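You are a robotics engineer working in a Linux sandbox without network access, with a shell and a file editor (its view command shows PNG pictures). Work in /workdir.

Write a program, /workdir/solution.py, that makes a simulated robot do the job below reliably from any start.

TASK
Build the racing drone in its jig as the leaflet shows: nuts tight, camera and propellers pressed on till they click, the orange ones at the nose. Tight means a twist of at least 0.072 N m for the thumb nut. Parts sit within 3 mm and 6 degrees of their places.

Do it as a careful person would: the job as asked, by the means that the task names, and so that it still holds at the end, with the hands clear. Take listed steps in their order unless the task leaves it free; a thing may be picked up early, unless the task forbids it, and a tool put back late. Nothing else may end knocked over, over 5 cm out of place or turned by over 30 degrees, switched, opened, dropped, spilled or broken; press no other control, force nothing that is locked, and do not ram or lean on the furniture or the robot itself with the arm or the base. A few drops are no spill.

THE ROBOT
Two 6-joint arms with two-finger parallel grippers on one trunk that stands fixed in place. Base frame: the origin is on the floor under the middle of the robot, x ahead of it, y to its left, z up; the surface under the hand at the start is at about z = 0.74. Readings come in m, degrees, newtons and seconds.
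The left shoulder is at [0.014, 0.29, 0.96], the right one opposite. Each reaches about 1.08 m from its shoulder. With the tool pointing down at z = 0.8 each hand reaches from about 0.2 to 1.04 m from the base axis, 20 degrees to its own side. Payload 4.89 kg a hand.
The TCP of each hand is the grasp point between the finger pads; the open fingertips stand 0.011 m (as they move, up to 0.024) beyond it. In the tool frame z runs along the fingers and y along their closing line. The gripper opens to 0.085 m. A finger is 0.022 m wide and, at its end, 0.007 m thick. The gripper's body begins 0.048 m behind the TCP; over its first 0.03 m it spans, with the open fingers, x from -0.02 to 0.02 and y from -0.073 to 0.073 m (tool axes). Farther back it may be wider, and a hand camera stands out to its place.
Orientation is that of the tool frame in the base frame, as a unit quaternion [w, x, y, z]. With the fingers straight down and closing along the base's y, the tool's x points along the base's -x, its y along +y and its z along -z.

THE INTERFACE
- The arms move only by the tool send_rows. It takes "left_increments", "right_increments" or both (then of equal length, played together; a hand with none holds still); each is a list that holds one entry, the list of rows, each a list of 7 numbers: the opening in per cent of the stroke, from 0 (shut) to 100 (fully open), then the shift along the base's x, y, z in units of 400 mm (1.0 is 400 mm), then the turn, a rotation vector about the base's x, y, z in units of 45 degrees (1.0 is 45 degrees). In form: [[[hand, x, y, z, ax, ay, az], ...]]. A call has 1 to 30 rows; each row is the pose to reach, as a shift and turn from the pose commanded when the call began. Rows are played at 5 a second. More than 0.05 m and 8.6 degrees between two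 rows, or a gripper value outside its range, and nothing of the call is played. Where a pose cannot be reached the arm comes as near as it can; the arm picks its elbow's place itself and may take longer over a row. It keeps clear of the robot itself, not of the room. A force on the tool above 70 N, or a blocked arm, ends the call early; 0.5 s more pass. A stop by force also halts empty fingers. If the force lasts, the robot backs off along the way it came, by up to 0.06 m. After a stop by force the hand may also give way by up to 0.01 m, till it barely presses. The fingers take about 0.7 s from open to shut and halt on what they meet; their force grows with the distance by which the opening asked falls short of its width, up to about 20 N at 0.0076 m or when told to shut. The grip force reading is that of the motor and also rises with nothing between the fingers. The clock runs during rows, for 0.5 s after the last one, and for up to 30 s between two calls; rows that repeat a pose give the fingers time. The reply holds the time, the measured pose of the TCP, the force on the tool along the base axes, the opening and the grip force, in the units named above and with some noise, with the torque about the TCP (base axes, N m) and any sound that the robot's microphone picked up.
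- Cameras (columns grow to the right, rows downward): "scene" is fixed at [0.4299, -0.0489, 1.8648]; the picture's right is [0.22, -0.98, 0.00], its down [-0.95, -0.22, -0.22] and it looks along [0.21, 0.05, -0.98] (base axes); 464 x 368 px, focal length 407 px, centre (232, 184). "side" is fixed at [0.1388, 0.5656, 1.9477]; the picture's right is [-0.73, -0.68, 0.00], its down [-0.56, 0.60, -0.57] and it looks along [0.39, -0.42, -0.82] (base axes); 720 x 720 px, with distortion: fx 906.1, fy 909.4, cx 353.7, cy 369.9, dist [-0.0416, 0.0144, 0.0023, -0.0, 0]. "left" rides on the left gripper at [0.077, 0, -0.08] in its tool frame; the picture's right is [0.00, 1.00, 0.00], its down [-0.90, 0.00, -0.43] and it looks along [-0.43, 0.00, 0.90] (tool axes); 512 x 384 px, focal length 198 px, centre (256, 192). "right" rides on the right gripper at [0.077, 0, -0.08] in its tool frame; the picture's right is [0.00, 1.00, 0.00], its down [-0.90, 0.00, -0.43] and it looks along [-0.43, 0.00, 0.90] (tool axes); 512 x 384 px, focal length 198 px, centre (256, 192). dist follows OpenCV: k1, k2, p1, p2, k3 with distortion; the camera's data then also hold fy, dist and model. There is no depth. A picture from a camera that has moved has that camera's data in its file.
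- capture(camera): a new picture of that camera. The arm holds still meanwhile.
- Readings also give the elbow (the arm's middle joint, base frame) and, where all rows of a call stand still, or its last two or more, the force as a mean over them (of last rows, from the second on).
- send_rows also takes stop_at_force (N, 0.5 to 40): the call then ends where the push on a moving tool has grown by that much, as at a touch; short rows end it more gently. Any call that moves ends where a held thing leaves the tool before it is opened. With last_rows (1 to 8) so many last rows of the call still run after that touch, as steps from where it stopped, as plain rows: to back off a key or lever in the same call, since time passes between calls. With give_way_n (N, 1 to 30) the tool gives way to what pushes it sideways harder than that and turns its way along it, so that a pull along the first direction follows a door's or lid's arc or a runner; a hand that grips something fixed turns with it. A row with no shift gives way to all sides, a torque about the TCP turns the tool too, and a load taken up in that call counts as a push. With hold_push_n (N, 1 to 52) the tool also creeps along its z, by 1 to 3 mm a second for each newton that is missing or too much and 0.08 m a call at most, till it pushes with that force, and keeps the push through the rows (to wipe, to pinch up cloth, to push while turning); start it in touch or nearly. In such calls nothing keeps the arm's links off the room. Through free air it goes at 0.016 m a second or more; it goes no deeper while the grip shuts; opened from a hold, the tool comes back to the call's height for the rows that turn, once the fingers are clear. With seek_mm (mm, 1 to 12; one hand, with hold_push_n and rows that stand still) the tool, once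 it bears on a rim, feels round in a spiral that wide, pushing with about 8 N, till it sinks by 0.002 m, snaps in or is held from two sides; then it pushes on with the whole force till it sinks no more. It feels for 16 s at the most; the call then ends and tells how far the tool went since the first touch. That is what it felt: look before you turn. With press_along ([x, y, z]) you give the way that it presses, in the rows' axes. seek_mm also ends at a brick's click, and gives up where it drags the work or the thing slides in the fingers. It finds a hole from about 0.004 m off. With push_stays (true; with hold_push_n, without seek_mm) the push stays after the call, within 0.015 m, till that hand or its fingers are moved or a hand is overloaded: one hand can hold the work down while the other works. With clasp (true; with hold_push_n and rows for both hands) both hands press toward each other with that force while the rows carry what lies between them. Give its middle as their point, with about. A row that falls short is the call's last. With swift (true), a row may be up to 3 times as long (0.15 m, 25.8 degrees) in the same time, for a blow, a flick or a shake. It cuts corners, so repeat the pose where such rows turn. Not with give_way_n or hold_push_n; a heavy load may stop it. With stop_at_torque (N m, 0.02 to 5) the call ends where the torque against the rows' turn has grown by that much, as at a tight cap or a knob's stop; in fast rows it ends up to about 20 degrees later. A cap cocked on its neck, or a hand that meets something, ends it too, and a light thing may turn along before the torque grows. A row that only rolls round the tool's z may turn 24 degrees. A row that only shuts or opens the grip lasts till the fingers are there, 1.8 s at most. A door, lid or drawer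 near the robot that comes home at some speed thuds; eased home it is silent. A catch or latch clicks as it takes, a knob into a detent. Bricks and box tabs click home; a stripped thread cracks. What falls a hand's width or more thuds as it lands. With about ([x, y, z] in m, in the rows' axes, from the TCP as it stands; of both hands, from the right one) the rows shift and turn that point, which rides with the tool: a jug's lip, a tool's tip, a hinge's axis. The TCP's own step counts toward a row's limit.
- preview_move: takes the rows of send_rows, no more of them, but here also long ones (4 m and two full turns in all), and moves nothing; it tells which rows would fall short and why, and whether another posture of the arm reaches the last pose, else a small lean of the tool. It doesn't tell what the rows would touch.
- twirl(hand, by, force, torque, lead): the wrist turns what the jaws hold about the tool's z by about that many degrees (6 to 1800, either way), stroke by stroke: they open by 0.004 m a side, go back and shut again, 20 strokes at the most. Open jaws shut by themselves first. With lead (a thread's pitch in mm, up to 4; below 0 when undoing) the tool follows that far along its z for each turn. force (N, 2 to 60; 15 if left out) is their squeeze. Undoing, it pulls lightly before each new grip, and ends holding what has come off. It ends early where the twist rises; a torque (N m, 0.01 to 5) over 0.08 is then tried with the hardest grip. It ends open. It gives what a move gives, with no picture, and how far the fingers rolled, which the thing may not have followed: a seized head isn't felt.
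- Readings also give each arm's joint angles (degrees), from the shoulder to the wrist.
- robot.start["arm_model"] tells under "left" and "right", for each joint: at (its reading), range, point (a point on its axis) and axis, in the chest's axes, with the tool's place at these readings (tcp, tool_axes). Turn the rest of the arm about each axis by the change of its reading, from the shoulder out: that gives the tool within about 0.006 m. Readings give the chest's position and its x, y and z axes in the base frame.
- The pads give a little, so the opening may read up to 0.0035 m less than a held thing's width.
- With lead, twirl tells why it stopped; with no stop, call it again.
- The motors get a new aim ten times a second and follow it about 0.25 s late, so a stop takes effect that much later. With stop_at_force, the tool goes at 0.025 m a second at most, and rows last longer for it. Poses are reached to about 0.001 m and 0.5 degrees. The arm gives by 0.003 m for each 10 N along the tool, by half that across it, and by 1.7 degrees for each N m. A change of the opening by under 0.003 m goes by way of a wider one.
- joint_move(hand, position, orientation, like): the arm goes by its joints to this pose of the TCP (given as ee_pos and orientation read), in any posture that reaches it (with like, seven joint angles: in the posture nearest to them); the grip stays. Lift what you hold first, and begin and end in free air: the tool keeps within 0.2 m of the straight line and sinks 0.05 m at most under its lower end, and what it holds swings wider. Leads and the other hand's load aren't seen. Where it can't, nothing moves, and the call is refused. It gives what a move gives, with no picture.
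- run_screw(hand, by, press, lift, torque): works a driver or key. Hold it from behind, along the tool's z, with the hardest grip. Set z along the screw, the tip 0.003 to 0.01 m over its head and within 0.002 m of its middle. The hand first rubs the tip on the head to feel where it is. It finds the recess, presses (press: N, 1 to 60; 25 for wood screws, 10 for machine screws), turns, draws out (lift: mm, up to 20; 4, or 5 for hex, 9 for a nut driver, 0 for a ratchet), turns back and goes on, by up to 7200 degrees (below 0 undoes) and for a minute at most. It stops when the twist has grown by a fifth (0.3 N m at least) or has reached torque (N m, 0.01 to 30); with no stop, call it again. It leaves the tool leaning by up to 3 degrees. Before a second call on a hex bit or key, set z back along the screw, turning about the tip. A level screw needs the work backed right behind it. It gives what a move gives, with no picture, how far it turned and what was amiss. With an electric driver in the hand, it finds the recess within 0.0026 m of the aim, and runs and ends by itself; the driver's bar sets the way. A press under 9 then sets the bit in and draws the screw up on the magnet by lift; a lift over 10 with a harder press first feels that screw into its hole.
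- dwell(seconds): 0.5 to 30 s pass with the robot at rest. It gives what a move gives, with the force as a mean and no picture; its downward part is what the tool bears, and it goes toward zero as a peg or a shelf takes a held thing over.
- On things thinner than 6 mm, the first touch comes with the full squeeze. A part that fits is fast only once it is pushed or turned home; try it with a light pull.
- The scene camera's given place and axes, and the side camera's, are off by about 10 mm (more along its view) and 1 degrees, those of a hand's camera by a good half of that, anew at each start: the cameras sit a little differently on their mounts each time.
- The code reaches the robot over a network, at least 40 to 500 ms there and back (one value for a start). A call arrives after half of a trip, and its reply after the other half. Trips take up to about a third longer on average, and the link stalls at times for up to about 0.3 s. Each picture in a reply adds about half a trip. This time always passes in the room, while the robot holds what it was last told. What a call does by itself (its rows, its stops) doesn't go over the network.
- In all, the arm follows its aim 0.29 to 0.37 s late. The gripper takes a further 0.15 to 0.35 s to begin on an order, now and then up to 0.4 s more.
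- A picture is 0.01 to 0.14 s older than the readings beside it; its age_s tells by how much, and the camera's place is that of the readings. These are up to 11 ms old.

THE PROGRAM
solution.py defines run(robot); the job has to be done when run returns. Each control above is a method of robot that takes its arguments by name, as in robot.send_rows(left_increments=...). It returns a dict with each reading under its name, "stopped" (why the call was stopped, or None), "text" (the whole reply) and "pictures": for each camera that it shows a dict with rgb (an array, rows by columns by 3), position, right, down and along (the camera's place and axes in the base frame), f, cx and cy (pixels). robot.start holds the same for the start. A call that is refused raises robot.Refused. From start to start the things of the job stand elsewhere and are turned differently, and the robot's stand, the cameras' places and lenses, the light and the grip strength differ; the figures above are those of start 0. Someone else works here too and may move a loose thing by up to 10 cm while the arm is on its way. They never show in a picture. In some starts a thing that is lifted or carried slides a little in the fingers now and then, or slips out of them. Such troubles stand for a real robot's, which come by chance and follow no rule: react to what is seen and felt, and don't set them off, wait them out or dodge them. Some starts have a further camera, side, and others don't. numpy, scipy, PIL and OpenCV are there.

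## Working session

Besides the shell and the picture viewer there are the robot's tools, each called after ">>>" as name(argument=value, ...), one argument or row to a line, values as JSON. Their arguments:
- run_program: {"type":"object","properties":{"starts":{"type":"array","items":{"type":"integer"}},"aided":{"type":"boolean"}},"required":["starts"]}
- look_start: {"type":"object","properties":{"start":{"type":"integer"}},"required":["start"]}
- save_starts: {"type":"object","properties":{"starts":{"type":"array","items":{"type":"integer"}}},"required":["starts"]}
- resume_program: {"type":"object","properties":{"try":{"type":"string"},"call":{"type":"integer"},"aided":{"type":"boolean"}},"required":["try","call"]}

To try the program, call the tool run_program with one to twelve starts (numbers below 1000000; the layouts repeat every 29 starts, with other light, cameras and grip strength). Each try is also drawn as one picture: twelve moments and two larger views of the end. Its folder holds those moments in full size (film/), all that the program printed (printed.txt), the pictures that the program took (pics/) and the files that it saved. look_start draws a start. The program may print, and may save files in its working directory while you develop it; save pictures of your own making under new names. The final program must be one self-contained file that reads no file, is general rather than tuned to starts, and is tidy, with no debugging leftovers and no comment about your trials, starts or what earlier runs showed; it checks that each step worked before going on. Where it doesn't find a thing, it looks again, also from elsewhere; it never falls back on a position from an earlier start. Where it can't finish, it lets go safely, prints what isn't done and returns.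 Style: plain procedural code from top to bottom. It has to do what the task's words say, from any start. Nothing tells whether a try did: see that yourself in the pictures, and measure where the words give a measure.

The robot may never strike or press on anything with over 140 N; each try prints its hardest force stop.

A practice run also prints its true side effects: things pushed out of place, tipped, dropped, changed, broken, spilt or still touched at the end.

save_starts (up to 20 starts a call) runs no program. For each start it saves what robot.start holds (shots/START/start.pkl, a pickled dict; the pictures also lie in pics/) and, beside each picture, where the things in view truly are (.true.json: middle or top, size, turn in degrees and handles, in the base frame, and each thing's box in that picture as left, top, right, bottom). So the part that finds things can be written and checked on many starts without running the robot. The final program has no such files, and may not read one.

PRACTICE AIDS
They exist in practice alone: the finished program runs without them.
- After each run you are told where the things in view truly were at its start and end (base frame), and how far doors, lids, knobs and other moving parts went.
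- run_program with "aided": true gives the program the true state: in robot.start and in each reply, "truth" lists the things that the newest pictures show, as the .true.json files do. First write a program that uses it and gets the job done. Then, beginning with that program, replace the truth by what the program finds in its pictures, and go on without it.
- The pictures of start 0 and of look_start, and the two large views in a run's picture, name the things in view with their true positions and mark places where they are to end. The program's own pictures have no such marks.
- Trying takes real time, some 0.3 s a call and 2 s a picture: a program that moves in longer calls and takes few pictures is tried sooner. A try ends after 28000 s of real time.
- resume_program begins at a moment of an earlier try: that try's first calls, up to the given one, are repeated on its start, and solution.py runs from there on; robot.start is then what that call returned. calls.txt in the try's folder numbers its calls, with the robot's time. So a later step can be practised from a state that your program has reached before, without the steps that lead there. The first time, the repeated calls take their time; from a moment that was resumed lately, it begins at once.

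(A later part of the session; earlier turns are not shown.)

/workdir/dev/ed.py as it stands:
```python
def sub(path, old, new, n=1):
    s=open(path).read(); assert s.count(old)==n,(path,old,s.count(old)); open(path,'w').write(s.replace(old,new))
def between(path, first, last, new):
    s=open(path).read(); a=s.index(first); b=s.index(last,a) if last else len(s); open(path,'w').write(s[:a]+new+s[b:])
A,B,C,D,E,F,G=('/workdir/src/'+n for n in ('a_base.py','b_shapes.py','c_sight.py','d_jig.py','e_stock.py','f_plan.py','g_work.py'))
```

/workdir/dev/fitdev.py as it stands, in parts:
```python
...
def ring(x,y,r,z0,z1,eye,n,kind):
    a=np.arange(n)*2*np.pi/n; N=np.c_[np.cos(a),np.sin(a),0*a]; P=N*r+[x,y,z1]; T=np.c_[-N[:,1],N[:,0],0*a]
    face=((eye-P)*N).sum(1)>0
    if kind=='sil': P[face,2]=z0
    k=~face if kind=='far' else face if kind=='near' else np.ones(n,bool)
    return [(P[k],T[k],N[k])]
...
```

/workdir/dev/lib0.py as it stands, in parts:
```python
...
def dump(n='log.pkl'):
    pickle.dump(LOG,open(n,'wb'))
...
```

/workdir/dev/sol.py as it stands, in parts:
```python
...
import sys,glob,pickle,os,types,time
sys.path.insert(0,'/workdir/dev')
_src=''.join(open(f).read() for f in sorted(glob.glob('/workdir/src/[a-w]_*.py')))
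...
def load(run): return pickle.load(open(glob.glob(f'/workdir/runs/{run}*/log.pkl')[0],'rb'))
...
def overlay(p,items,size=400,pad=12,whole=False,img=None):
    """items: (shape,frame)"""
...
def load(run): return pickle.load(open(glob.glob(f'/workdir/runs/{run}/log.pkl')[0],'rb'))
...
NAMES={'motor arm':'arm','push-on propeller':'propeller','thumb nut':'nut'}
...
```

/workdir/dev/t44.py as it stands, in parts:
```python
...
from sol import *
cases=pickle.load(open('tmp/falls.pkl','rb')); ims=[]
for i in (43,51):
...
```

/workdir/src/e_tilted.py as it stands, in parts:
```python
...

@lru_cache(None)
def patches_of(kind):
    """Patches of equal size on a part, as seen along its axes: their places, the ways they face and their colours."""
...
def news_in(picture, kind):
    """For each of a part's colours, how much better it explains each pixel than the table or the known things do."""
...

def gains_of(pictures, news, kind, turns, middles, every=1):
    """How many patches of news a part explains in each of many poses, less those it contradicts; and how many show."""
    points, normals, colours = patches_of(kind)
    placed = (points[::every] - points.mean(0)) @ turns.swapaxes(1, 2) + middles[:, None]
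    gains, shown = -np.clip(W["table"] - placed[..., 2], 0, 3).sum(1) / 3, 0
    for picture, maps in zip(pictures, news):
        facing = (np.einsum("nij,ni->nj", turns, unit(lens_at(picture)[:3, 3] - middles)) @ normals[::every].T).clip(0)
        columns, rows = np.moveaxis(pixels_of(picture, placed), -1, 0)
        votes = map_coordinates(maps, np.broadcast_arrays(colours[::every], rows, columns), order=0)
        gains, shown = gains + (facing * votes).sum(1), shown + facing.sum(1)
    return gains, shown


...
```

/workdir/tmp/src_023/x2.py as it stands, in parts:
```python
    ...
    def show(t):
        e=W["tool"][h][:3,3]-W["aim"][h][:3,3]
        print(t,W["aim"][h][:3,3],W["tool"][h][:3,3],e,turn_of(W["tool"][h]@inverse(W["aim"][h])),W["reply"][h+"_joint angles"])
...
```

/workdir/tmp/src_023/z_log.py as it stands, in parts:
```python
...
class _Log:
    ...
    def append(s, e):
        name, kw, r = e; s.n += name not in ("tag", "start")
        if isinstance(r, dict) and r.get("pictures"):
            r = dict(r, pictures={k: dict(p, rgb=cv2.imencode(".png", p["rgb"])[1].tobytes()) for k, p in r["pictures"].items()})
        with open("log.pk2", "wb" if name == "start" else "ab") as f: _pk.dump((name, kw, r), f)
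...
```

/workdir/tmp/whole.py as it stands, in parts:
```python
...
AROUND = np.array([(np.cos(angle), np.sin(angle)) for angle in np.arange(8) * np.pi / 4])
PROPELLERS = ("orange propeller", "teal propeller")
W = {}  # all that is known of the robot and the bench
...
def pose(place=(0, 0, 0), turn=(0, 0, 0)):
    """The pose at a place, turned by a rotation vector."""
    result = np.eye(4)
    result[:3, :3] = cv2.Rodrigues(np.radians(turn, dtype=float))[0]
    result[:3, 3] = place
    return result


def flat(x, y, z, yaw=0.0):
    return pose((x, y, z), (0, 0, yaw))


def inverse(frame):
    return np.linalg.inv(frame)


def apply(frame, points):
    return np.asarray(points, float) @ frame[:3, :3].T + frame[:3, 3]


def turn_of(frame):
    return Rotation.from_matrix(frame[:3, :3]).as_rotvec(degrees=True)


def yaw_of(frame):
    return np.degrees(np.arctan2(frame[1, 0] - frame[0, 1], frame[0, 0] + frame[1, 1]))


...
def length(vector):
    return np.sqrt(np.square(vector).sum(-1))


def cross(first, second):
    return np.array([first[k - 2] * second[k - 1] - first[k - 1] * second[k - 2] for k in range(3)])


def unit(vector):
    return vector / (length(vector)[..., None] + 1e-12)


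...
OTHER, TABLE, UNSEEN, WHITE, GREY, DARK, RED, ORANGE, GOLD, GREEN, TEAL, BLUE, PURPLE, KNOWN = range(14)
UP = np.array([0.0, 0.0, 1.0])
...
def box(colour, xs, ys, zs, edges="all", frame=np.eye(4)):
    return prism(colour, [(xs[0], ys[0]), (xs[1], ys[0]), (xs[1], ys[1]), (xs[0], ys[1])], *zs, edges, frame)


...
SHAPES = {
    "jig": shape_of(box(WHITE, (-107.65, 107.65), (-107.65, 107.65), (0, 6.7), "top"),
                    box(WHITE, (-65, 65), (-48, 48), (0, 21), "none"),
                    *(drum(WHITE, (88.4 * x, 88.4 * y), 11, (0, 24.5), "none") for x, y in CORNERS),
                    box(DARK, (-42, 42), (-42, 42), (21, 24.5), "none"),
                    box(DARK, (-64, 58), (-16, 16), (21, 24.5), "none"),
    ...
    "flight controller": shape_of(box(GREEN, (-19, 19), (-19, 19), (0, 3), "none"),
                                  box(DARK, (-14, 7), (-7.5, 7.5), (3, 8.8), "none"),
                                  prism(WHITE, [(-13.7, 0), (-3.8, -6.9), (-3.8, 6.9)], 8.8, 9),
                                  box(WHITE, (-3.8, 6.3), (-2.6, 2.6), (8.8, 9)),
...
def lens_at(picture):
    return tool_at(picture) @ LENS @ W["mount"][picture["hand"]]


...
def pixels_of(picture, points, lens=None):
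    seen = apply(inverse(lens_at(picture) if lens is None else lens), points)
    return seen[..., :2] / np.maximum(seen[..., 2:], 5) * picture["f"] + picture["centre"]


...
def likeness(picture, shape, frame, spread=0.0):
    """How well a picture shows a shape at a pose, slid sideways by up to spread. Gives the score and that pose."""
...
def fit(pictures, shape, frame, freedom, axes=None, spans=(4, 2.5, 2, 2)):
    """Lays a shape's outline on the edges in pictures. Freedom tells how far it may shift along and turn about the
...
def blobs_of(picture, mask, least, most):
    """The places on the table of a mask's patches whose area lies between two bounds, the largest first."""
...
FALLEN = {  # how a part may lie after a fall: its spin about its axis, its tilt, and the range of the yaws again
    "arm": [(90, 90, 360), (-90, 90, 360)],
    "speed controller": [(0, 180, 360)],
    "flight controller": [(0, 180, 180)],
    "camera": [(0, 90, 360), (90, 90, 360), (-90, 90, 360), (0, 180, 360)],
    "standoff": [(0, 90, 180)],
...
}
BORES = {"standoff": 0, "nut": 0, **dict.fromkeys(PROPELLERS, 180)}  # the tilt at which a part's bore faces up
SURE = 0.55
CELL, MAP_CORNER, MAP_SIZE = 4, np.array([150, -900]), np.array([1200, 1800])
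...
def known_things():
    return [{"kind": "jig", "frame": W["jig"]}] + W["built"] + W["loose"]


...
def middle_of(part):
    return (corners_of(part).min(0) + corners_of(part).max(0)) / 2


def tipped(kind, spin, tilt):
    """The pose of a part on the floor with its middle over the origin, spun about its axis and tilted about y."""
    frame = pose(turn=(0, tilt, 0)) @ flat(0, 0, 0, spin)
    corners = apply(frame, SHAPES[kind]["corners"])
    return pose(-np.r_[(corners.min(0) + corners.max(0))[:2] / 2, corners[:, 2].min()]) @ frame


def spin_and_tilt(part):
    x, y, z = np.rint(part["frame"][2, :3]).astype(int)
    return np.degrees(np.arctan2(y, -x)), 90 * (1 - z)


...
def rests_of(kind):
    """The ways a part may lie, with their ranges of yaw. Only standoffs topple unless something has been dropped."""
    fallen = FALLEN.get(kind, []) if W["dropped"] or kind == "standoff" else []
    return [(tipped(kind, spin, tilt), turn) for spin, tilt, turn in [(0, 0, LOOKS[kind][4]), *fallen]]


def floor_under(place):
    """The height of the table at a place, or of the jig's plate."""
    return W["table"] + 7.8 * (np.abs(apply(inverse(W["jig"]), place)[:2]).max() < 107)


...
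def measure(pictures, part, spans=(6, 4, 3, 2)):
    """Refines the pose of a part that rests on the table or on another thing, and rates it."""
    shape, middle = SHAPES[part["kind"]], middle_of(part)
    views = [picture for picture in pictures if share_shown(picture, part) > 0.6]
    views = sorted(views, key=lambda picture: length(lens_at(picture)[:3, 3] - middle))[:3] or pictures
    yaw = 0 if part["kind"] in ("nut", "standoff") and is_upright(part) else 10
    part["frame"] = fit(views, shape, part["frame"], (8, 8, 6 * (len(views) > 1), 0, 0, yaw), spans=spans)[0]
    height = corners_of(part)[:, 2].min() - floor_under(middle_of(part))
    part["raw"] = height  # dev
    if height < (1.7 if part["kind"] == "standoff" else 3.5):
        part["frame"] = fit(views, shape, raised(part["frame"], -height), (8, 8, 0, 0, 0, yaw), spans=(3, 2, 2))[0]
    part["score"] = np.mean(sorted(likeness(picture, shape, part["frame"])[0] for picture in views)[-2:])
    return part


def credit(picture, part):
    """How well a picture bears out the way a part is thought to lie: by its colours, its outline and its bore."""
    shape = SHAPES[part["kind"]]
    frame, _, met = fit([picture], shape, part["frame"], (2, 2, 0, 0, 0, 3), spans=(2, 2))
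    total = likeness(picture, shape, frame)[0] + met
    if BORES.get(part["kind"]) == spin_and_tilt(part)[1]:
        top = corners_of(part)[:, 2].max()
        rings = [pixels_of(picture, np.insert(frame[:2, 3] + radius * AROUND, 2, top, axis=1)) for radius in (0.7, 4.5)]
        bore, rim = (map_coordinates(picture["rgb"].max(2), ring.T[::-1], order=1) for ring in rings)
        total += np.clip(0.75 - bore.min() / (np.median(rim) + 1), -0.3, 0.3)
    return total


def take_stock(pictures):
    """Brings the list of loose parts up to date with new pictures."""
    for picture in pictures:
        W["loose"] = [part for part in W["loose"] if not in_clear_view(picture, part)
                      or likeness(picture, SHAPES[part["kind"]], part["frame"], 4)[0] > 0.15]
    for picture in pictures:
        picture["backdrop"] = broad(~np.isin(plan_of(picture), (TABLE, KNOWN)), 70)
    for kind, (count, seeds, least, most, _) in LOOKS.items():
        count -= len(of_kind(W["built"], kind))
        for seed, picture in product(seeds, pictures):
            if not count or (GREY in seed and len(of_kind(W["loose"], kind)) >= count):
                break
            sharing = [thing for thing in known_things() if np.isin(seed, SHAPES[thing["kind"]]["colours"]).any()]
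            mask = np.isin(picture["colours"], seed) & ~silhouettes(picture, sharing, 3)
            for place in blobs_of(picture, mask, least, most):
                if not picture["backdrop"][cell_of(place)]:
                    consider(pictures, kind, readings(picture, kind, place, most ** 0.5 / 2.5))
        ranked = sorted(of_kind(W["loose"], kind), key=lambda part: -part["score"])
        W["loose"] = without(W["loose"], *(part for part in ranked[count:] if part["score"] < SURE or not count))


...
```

View /workdir/tmp/p.png

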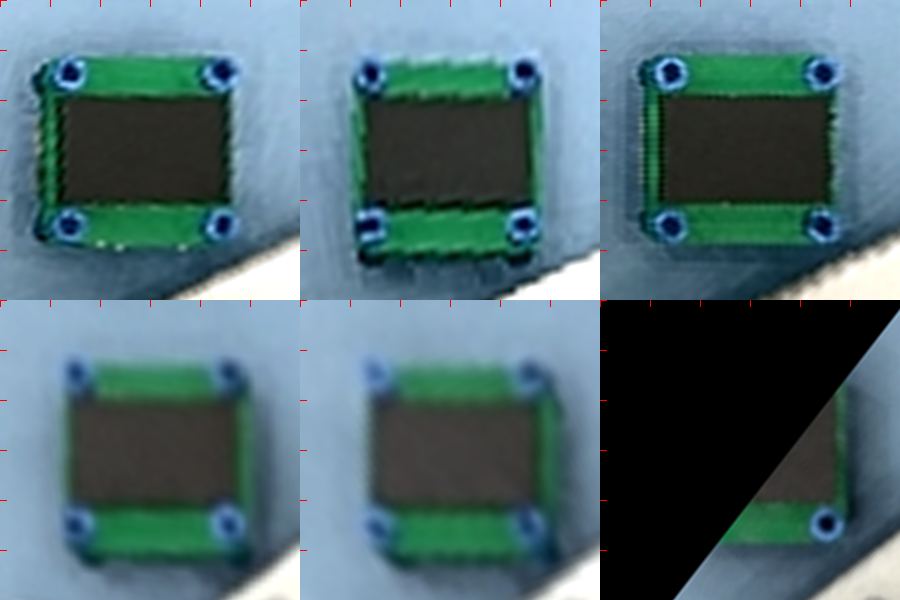

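```bash
cd /workdir && python3 - <<'E'
import sys; sys.path.insert(0,'/workdir/dev'); from ed import *
T='/workdir/src/e_tilted.py'
sub(B,'''                                  box(DARK, (-14, 7), (-7.5, 7.5), (3, 8.8), "none"),
''','''                                  box(DARK, (-17, 17), (-11, 11), (-0.05, 0)),
                                  box(DARK, (-14, 7), (-7.5, 7.5), (3, 8.8), "none"),
''')
sub(E,'''BORES = {"standoff": 0, "nut": 0, **dict.fromkeys(PROPELLERS, 180)}  # the tilt at which a part's bore faces up
''','''ROUND = ("standoff", "nut")
BORES = {"standoff": (0, 29.6), "nut": (0, 9.4), **dict.fromkeys(PROPELLERS, (180, 0))}  # the tilt at which it shows
''')
sub(E,'''def tipped(kind, spin, tilt):''','''@lru_cache(None)
def tipped(kind, spin, tilt):''')
sub(E,'''    x, y, z = np.rint(part["frame"][2, :3]).astype(int)
    return np.degrees(np.arctan2(y, -x)), 90 * (1 - z)
''','''    """The way of lying that a part is nearest to."""
    ways = [(0, 0), *(way[:2] for way in FALLEN.get(part["kind"], []))]
    return max(ways, key=lambda way: tipped(part["kind"], *way)[2, :3] @ part["frame"][2, :3])
''')
sub(E,'''yaw = 0 if part["kind"] in ("nut", "standoff") and''','''yaw = 0 if part["kind"] in ROUND and''')
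between(E,'def credit(picture, part):','def take_stock','''def bore_shown(picture, part):
    """How far a picture bears out a dark bore in a part's upper face, if it should have one there."""
    tilt, height = BORES.get(part["kind"], (None, None))
    if tilt != spin_and_tilt(part)[1]:
        return 0.0
    rings = [pixels_of(picture, apply(part["frame"], np.insert(radius * AROUND, 2, height, axis=1)))
             for radius in (0.7, 4.5)]
    bore, rim = (map_coordinates(picture["rgb"].max(2), ring.T[::-1], order=1) for ring in rings)
    return np.clip(0.75 - bore.min() / (np.median(rim) + 1), -0.3, 0.3)


def credit(picture, part):
    """How well a picture bears out the way a part is thought to lie: by its colours, its outline and its bore."""
    shape = SHAPES[part["kind"]]
    frame, _, met = fit([picture], shape, part["frame"], (2, 2, 0, 0, 0, 3), spans=(2, 2))
    return likeness(picture, shape, frame)[0] + met + bore_shown(picture, {**part, "frame": frame})


''')
s=open(T).read()
s=s[:s.index('def gains_of')].replace('/ 500)','/ 220)')+'''def gains_of(pictures, news, kind, turns, middles):
    """How many patches of news a part explains in each of many poses, less those it contradicts; and how many show."""
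    points, normals, colours = patches_of(kind)
    placed = (points - points.mean(0)) @ turns.swapaxes(1, 2) + middles[:, None]
    gains, shown = -np.clip(W["table"] - placed[..., 2], 0, 3).sum(1) / 3, 0
    for picture, maps in zip(pictures, news):
        facing = (np.einsum("nij,ni->nj", turns, unit(lens_at(picture)[:3, 3] - middles)) @ normals.T).clip(0)
        numbers, patches = np.nonzero(facing)
        columns, rows = pixels_of(picture, placed[numbers, patches]).T
        votes = map_coordinates(maps, [colours[patches], rows, columns], order=0) * facing[numbers, patches]
        gains, shown = gains + np.bincount(numbers, votes, len(turns)), shown + facing.sum(1)
    return gains, shown


def best_pose(pictures, news, kind, rest, places):
    """The pose that best explains the news, bred from many that touch some places and lie about as at a rest.
    The news come blurred in several degrees, the finest last."""
    random, points = np.random.default_rng(0), patches_of(kind)[0]
    offsets, count = points - points.mean(0), len(places)
    levers = np.array([length(np.cross(offsets, axis)).max() for axis in np.eye(3)]).clip(12)
    turns = (Rotation.from_rotvec(random.normal(0, 0.2, (count, 3))).as_matrix()
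             @ Rotation.from_rotvec(random.uniform(0, 2 * np.pi, (count, 1)) * UP).as_matrix() @ rest[:3, :3])
    middles = places - np.einsum("nij,nj->ni", turns, random.choice(offsets, count))
    for number, noise in enumerate(np.geomspace(6, 0.5, 15)):
        gains = gains_of(pictures, news[number // 5], kind, turns, middles)[0].reshape(count, -1)
        best = (np.arange(count) * gains.shape[1] + gains.argmax(1))[np.argsort(-gains.max(1))]
        count = int(40 * 0.75 ** number) + 1
        steps = random.normal(0, noise, (count, 24 + 8 * number, 6)) * np.linspace(0, 1, 24 + 8 * number)[:, None]
        best, steps = best[:count].repeat(steps.shape[1]), steps.reshape(-1, 6)
        turns = turns[best] @ Rotation.from_rotvec(1.5 * steps[:, 3:] / levers).as_matrix()
        middles = middles[best] + steps[:, :3]
    return pose(middles[0], turn_of(turns[0])) @ pose(-points.mean(0))


def rated(pictures, news, kind, frame, askew):
    """A part at about a pose, either askew or resting flat on the floor there, fitted to pictures and rated."""
    if kind in ROUND:
        frame = frame @ flat(0, 0, 0, np.degrees(np.arctan2(-frame[2, 1], -frame[2, 0])))
    part = {"kind": kind, "frame": frame, "askew": askew}
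    rest, middle = tipped(kind, *spin_and_tilt(part)), middle_of(part)
    if not askew:
        frame = flat(*middle[:2], floor_under(middle), yaw_of(frame @ inverse(rest))) @ rest
    frame, _, met = fit(pictures, SHAPES[kind], frame, (2, 2, 2 * askew, 6 * askew, 6 * askew, 6), spans=(3, 2, 2))
    gain, shown = gains_of(pictures, news, kind, frame[None, :3, :3], apply(frame, patches_of(kind)[0].mean(0))[None])
    part.update(frame=frame, score=min(gain[0] / shown[0], met))
    part["rating"] = (gain[0] / shown[0] + met + np.mean([bore_shown(picture, part) for picture in pictures])
                      + 0.08 * (not askew) + 0.3 * frame[2, :3] @ rest[2, :3])
    part["met"] = met  # dev
    return part


def locate(pictures, kind, near):
    """The part of a kind that pictures from several sides show near a place, however it lies and on whatever."""
    news = [news_in(picture, kind) for picture in pictures]
    room = np.mgrid[-51:52:3, -51:52:3, 1:85:3].reshape(3, -1).T + np.append(near[:2], W["table"])
    support = sum(map_coordinates(maps.max(0), pixels_of(picture, room).T[::-1], order=0)
                  for picture, maps in zip(pictures, news)).astype(float) ** 6 + 1e-9
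    places = np.random.default_rng(0).choice(room, 3000, p=support / support.sum())
    news = [[np.array([cv2.GaussianBlur(image, (0, 0), blur) for image in maps]) for maps in news]
            for blur in (2.5, 1.4, 0.8)]
    frames = [best_pose(pictures, news, kind, rest, places) for rest, _ in rests_of(kind)]
    parts = [rated(pictures, news[-1], kind, frame, askew) for frame in frames for askew in (False, True)]
    W["rated"] = parts  # dev
    return max(parts, key=lambda part: part["rating"])
'''
open(T,'w').write(s)
E
grep -n "^def between" -A8 dev/ed.py
cat > dev/t43.py <<'E'
import sys,re; sys.path.insert(0,'/workdir/dev')
from sol import *
cases=pickle.load(open('tmp/falls.pkl','rb')); ims=[]; runs=sys.argv[1].split(','); res={}
for i,c in enumerate(cases):
    if c['run'][9:] not in runs: continue
    before=[res[j] for j in res if cases[j]['run']==c['run'] and res[j]['score']>0.3]
    W.update(c['W']); W['loose']=W['loose']+before; kind=c['kind']; pics=[dict(p,rgb=p['rgb'].astype(np.float32)) for p in c['pics']]
    old=[middle_of(p) for p in known_things() if p['kind'].split()[-1]==kind.split()[-1]]
    T=[t for p in pics for t in p['truth'] if kind.endswith(NAMES.get(t['name'],t['name'])) and all(length(1000*np.array(t['centre'])-o)>13 for o in old)]
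    t=min(T,key=lambda t:length(1000*np.array(t['centre'][:2])-c['at'][:2])) if T else None
    true=None if t is None else 1000*np.array(t['centre'])
    if t is None:
        b=[q for p in pics for q in blobs_of(p,news_in(p,kind)[SHAPES[kind]['colours'][0]]>0.6,40,2000)]
        if not b: print(i,c['run'],kind,'nothing'); continue
        near=min(b,key=lambda q:length(q[:2]-c['at'][:2]))
    else: near=true+(15,-15,0)
    t0=time.time(); part=locate(pics,kind,near); t1=time.time()-t0; g=part['frame']; res[i]=part
    sh=SHAPES[kind]; mid=(sh['corners'].min(0)+sh['corners'].max(0))/2
    print(i,kind[:8],'A' if part['askew'] else 'F','%.2f %.2f'%(part['score'],part['met']),np.rint(apply(g,mid)-W['jig'][:3,3]).astype(int),'tilt %.0f'%np.degrees(np.arccos(g[2,2].clip(-1,1))),*(('/',t['tilt'],'err %.1f'%length(apply(g,mid)-true)) if t else ()),np.array([p['rating'] for p in W['rated']]).round(1),'%.0fs'%t1,flush=True)
    ims.append(np.hstack([cv2.resize(overlay(p,[(sh,g)],size=130),(130,130)) for p in (pics*3)[:3]])); cv2.putText(ims[-1],str(i),(2,12),0,0.45,(0,255,255),1)
pickle.dump(res,open(f'tmp/found_{runs[0]}.pkl','wb'))
while len(ims)%4: ims.append(ims[0]*0)
cv2.imwrite(f'tmp/p{runs[0]}.png',np.vstack([np.hstack(ims[i:i+4]) for i in range(0,len(ims),4)]))
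E
export OMP_NUM_THREADS=1 OPENBLAS_NUM_THREADS=1; (timeout 500 python3 dev/t43.py 0,1,2,3,4 > tmp/a.txt 2>&1 &); sleep 2; timeout 500 python3 dev/t43.py 5,6,7,8,9 > tmp/b.txt 2>&1; sleep 5; cat tmp/a.txt tmp/b.txt | sed -E 's/ +/ /g'
```

```text
3:def between(path, first, last, new):
4-    s=open(path).read(); a=s.index(first); b=s.index(last,a) if last else len(s); open(path,'w').write(s[:a]+new+s[b:])
5-A,B,C,D,E,F,G=('/workdir/src/'+n for n in ('a_base.py','b_shapes.py','c_sight.py','d_jig.py','e_stock.py','f_plan.py','g_work.py'))
0 arm F 0.41 0.89 [ 52 229 17] tilt 0 / 0 err 1.0 [1.7 1.6 1.3 1.2 1.7 1.6] 5s
1 speed co F 0.79 0.88 [-24 75 12] tilt 0 / 0 err 1.1 [2. 2. 0.9 0.9] 5s
2 flight c F 0.62 0.97 [ -8 138 5] tilt 0 / 0 err 0.6 [2. 1.9 1.2 1. ] 4s
3 speed co F 0.59 0.88 [-9 73 12] tilt 0 / 0 err 0.8 [1.9 1.8 1.9 1.8] 4s
4 camera A 0.21 0.21 [236 23 48] tilt 92 [0.3 0.8 0.3 0.8 0.3 0.7 0.3 0.8 0.3 0.8] 8s
5 standoff F 0.80 0.96 [-92 -45 14] tilt 90 / 90 err 0.6 [2.1 2.1 2.1 2.1] 4s
6 standoff F 0.60 0.71 [-45 -77 22] tilt 0 / 0 err 1.0 [2. 1.5 0.9 1.1] 4s
7 standoff A 0.68 0.95 [ 75 -26 20] tilt 123 / 60 err 0.5 [1.6 1.8 1.6 1.9] 4s
8 standoff F 0.65 1.00 [167 10 15] tilt 0 / 0 err 0.3 [2.3 2.2 2.3 2.2] 5s
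9 top plat A 0.84 0.84 [ -27 -114 25] tilt 26 / 26 err 0.7 [1. 1.9] 1s
10 speed co A 0.81 0.91 [-125 16 9] tilt 10 / 13 err 0.7 [1.7 2. 1.1 1. ] 3s
11 flight c F 0.43 0.95 [ 28 101 12] tilt 0 / 0 err 0.6 [1.8 1.7 1.1 1.1] 4s
12 camera A 0.53 0.57 [14 34 41] tilt 33 [0.8 1.2 0.7 1.3 0.7 1.2 0.7 1. 0.8 1. ] 11s
13 standoff F 0.49 0.62 [-44 -64 14] tilt 90 / 90 err 0.5 [1.5 1.4 1.5 1.4] 5s
14 standoff F 0.88 0.96 [-136 -141 6] tilt 90 / 90 err 0.3 [2.2 2.1 2.2 2.1] 4s
15 standoff F 0.76 0.76 [ 80 -116 6] tilt 90 / 90 err 0.7 [1.9 1.9 1.9 1.9] 5s
16 standoff F 0.78 0.99 [ 64 -152 15] tilt 0 / 0 err 0.8 [2.4 2.3 1.2 1.3] 5s
17 top plat A 0.70 0.72 [ -14 -106 17] tilt 6 / 6 err 0.9 [1.4 1.7] 2s
18 arm A 0.34 0.34 [-46 -48 32] tilt 8 / 15 err 8.0 [1. 1.1 0.9 0.9 1. 1.1] 3s
19 arm A 0.76 0.76 [-15 126 24] tilt 4 / 6 err 1.2 [1.7 1.9 1.4 1.4 1.4 1.5] 4s
20 speed co A 0.73 0.81 [-51 42 29] tilt 10 / 9 err 0.9 [1. 1.8 1. 1.8] 5s
21 flight c F 0.14 0.14 [-61 23 12] tilt 0 / 6 err 86.6 [0.8 0.7 0.8 0.8] 5s
22 camera F 0.66 0.69 [42 77 17] tilt 90 [1.3 1.2 1.7 1.7 1.3 1.1 1.7 1.7 1.7 1.6] 11s
23 speed co A 0.77 0.92 [ 8 97 13] tilt 2 / 0 err 1.3 [1.7 2. 0.7 0.8] 4s
24 flight c F 0.60 0.95 [ 29 140 5] tilt 0 / 0 err 0.6 [1.9 1.9 1.2 1.1] 4s
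25 camera F 0.66 0.88 [ 39 226 9] tilt 90 [1.5 1.5 1.9 1.9 1.9 1.8 1.9 1.9 1.9 1.9] 10s
26 standoff A 0.85 0.85 [-9 41 33] tilt 107 / 76 err 0.9 [1. 2. 1.1 2. ] 4s
27 standoff F 0.69 0.84 [ 102 -154 15] tilt 0 / 0 err 0.6 [2.1 2. 0.9 0.7] 4s
28 standoff F 0.72 0.75 [ -96 -141 15] tilt 0 / 0 err 0.7 [2. 1.9 0.8 1.4] 5s
29 024_start4 standoff nothing
30 top plat A 0.67 0.67 [ -36 -127 10] tilt 8 / 7 err 1.0 [1.5 1.8] 1s
31 arm F 0.70 0.82 [ 4 87 25] tilt 0 / 0 err 0.2 [1.9 1.8 1.9 1.8 1.9 1.8] 5s
32 arm F 0.72 0.80 [-63 143 17] tilt 0 / 0 err 0.2 [1.9 1.8 1.9 1.8 1.9 1.6] 3s
33 speed co A 0.79 0.91 [ 46 123 12] tilt 17 / 18 err 0.6 [1.1 2. 1.3 2. ] 4s
34 flight c F 0.25 0.98 [-149 142 5] tilt 0 / 0 err 1.2 [1.6 1.5 0.9 1. ] 4s
35 camera A 0.71 0.75 [16 38 40] tilt 92 [0.9 1.4 0.8 1.8 0.9 1.7 0.9 1.8 0.8 1.3] 10s
36 nut A 0.43 0.45 [ 46 -43 39] tilt 120 [0.2 1.1 0.4 1.1] 4s
37 nut F 0.61 0.70 [ 37 -190 4] tilt 0 / 0 err 0.7 [1.9 1.8 1.7 1.4] 4s
38 teal pro A 0.83 0.83 [ 34 -97 23] tilt 30 / 30 err 0.6 [1.1 1.9 1.1 1.9 0.8 1.5] 4s
39 teal pro F 0.92 0.95 [ 88 -155 8] tilt 180 / 180 err 0.7 [1.8 2.1 1.8 2.1 2.6 2.4] 4s
40 orange p A 0.81 0.85 [-93 -38 18] tilt 160 / 159 err 1.0 [1.2 1.9 1.3 2.2 1.3 2.2] 4s
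41 orange p F 0.87 0.93 [ -26 -156 8] tilt 180 / 180 err 0.4 [1.8 2. 2.5 2.4 2.5 2.4] 4s
42 speed co F 0.78 0.83 [-153 98 4] tilt 0 / 0 err 0.8 [2. 2. 2. 1.7] 3s
43 flight c F 0.75 0.78 [-12 138 5] tilt 180 / 180 err 1.0 [0.9 0.9 1.9 1.8] 4s
44 camera F 0.80 0.80 [-124 115 9] tilt 90 [2. 1.9 2. 1.9 1.6 1.4 2. 1.9 2. 1.6] 10s
45 standoff A 0.75 0.87 [-64 23 37] tilt 0 / 0 err 0.5 [1.1 2.2 0.9 1.2] 6s
46 standoff F 0.38 0.38 [-85 5 14] tilt 90 / 0 err 9.6 [1.3 1.2 1.3 1.2] 4s
47 standoff F 0.88 1.00 [ -29 -163 6] tilt 90 / 90 err 0.4 [2.3 2.2 2.3 2.2] 5s
48 standoff F 0.52 0.65 [ 100 -119 6] tilt 90 / 90 err 0.4 [1.5 1.4 1.5 1.4] 4s
49 top plat A 0.55 0.89 [-110 -232 8] tilt 5 / 5 err 1.1 [1.4 1.7] 2s
50 speed co F 0.49 0.85 [ 13 200 4] tilt 0 / 0 err 0.6 [1.7 1.7 1.7 0.9] 4s
51 flight c F 0.47 0.67 [-40 139 5] tilt 180 / 180 err 1.1 [0.7 0.8 1.5 1.4] 4s
52 camera F 0.76 0.89 [131 148 9] tilt 90 [2. 1.9 2. 1.9 1.8 1.7 2. 1.9 2. 1.9] 11s
53 standoff A 0.67 0.67 [-2 34 32] tilt 81 / 83 err 1.3 [1. 1.8 1. 1.8] 4s
54 standoff F 0.85 0.97 [ -14 -136 15] tilt 0 / 0 err 0.6 [2.5 2.4 0.9 1.8] 6s
55 standoff F 0.74 0.97 [-127 -38 15] tilt 0 / 0 err 0.3 [2.4 2.3 2.4 2.3] 5s
56 standoff F 0.80 0.96 [ 52 -105 22] tilt 0 / 0 err 0.5 [2.4 2.4 1. 1. ] 4s
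57 top plat F 0.71 0.71 [ -14 -103 12] tilt 0 / 0 err 0.7 [1.9 1.8] 2s
58 speed co F 0.81 0.91 [ 0 83 12] tilt 0 / 0 err 0.5 [2.1 2.1 0.7 0.7] 3s
59 flight c A 0.46 0.93 [38 93 19] tilt 13 / 16 err 0.6 [1.3 1.7 1.1 1.2] 4s
60 camera F 0.84 0.91 [-19 139 9] tilt 90 [2.1 1.8 2.1 1.8 1.4 1.4 2.1 1.8 2.1 1.8] 10s
61 standoff A 0.54 0.93 [ 38 -228 10] tilt 76 / 112 err 1.8 [1.7 1.8 1.7 1.7] 4s
62 standoff F 0.76 0.97 [-130 -45 15] tilt 0 / 180 err 0.4 [2.4 2.3 2.4 2.4] 6s
63 standoff F 0.86 0.98 [ 36 -131 6] tilt 90 / 90 err 0.3 [2.2 2.1 2.2 2.1] 4s
64 standoff A 0.83 0.83 [46 6 31] tilt 85 / 90 err 0.7 [1.3 2. 1.3 2. ] 5s
65 top plat A 0.75 0.82 [ -2 -100 14] tilt 2 / 2 err 1.0 [1.8 1.9] 2s
```

```bash
cd /workdir; ls; wc -l src/*.py; cat mk.sh
```

```text
__pycache__
dev
mk.sh
pics
runs
shots
solution.py
src
start0
tmp
   237 src/a_base.py
   148 src/b_shapes.py
   204 src/c_sight.py
    98 src/d_jig.py
   213 src/e_stock.py
   101 src/e_tilted.py
   252 src/f_plan.py
   499 src/g_work.py
    20 src/x1.py
    39 src/x10.py
    41 src/x11.py
    52 src/x12.py
    26 src/x2.py
    32 src/x3.py
    16 src/x4.py
     9 src/x5.py
   130 src/x6.py
    39 src/x7.py
    48 src/x8.py
    91 src/x9.py
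    29 src/x_common.py
    54 src/z_log.py
  2378 total
#!/bin/bash
# mk.sh dev [checkpoint] | mk.sh final
cd /workdir/src
if [ "$1" = final ]; then cat [a-w]_*.py | grep -v '# dev$' > ../solution.py
else cat [a-w]_*.py $EXTRA z_log.py > ../solution.py; [ -n "$2" ] && echo "RESUME = '/workdir/runs/$2.pkl'" >> ../solution.py; fi
python3 -m py_compile ../solution.py
```

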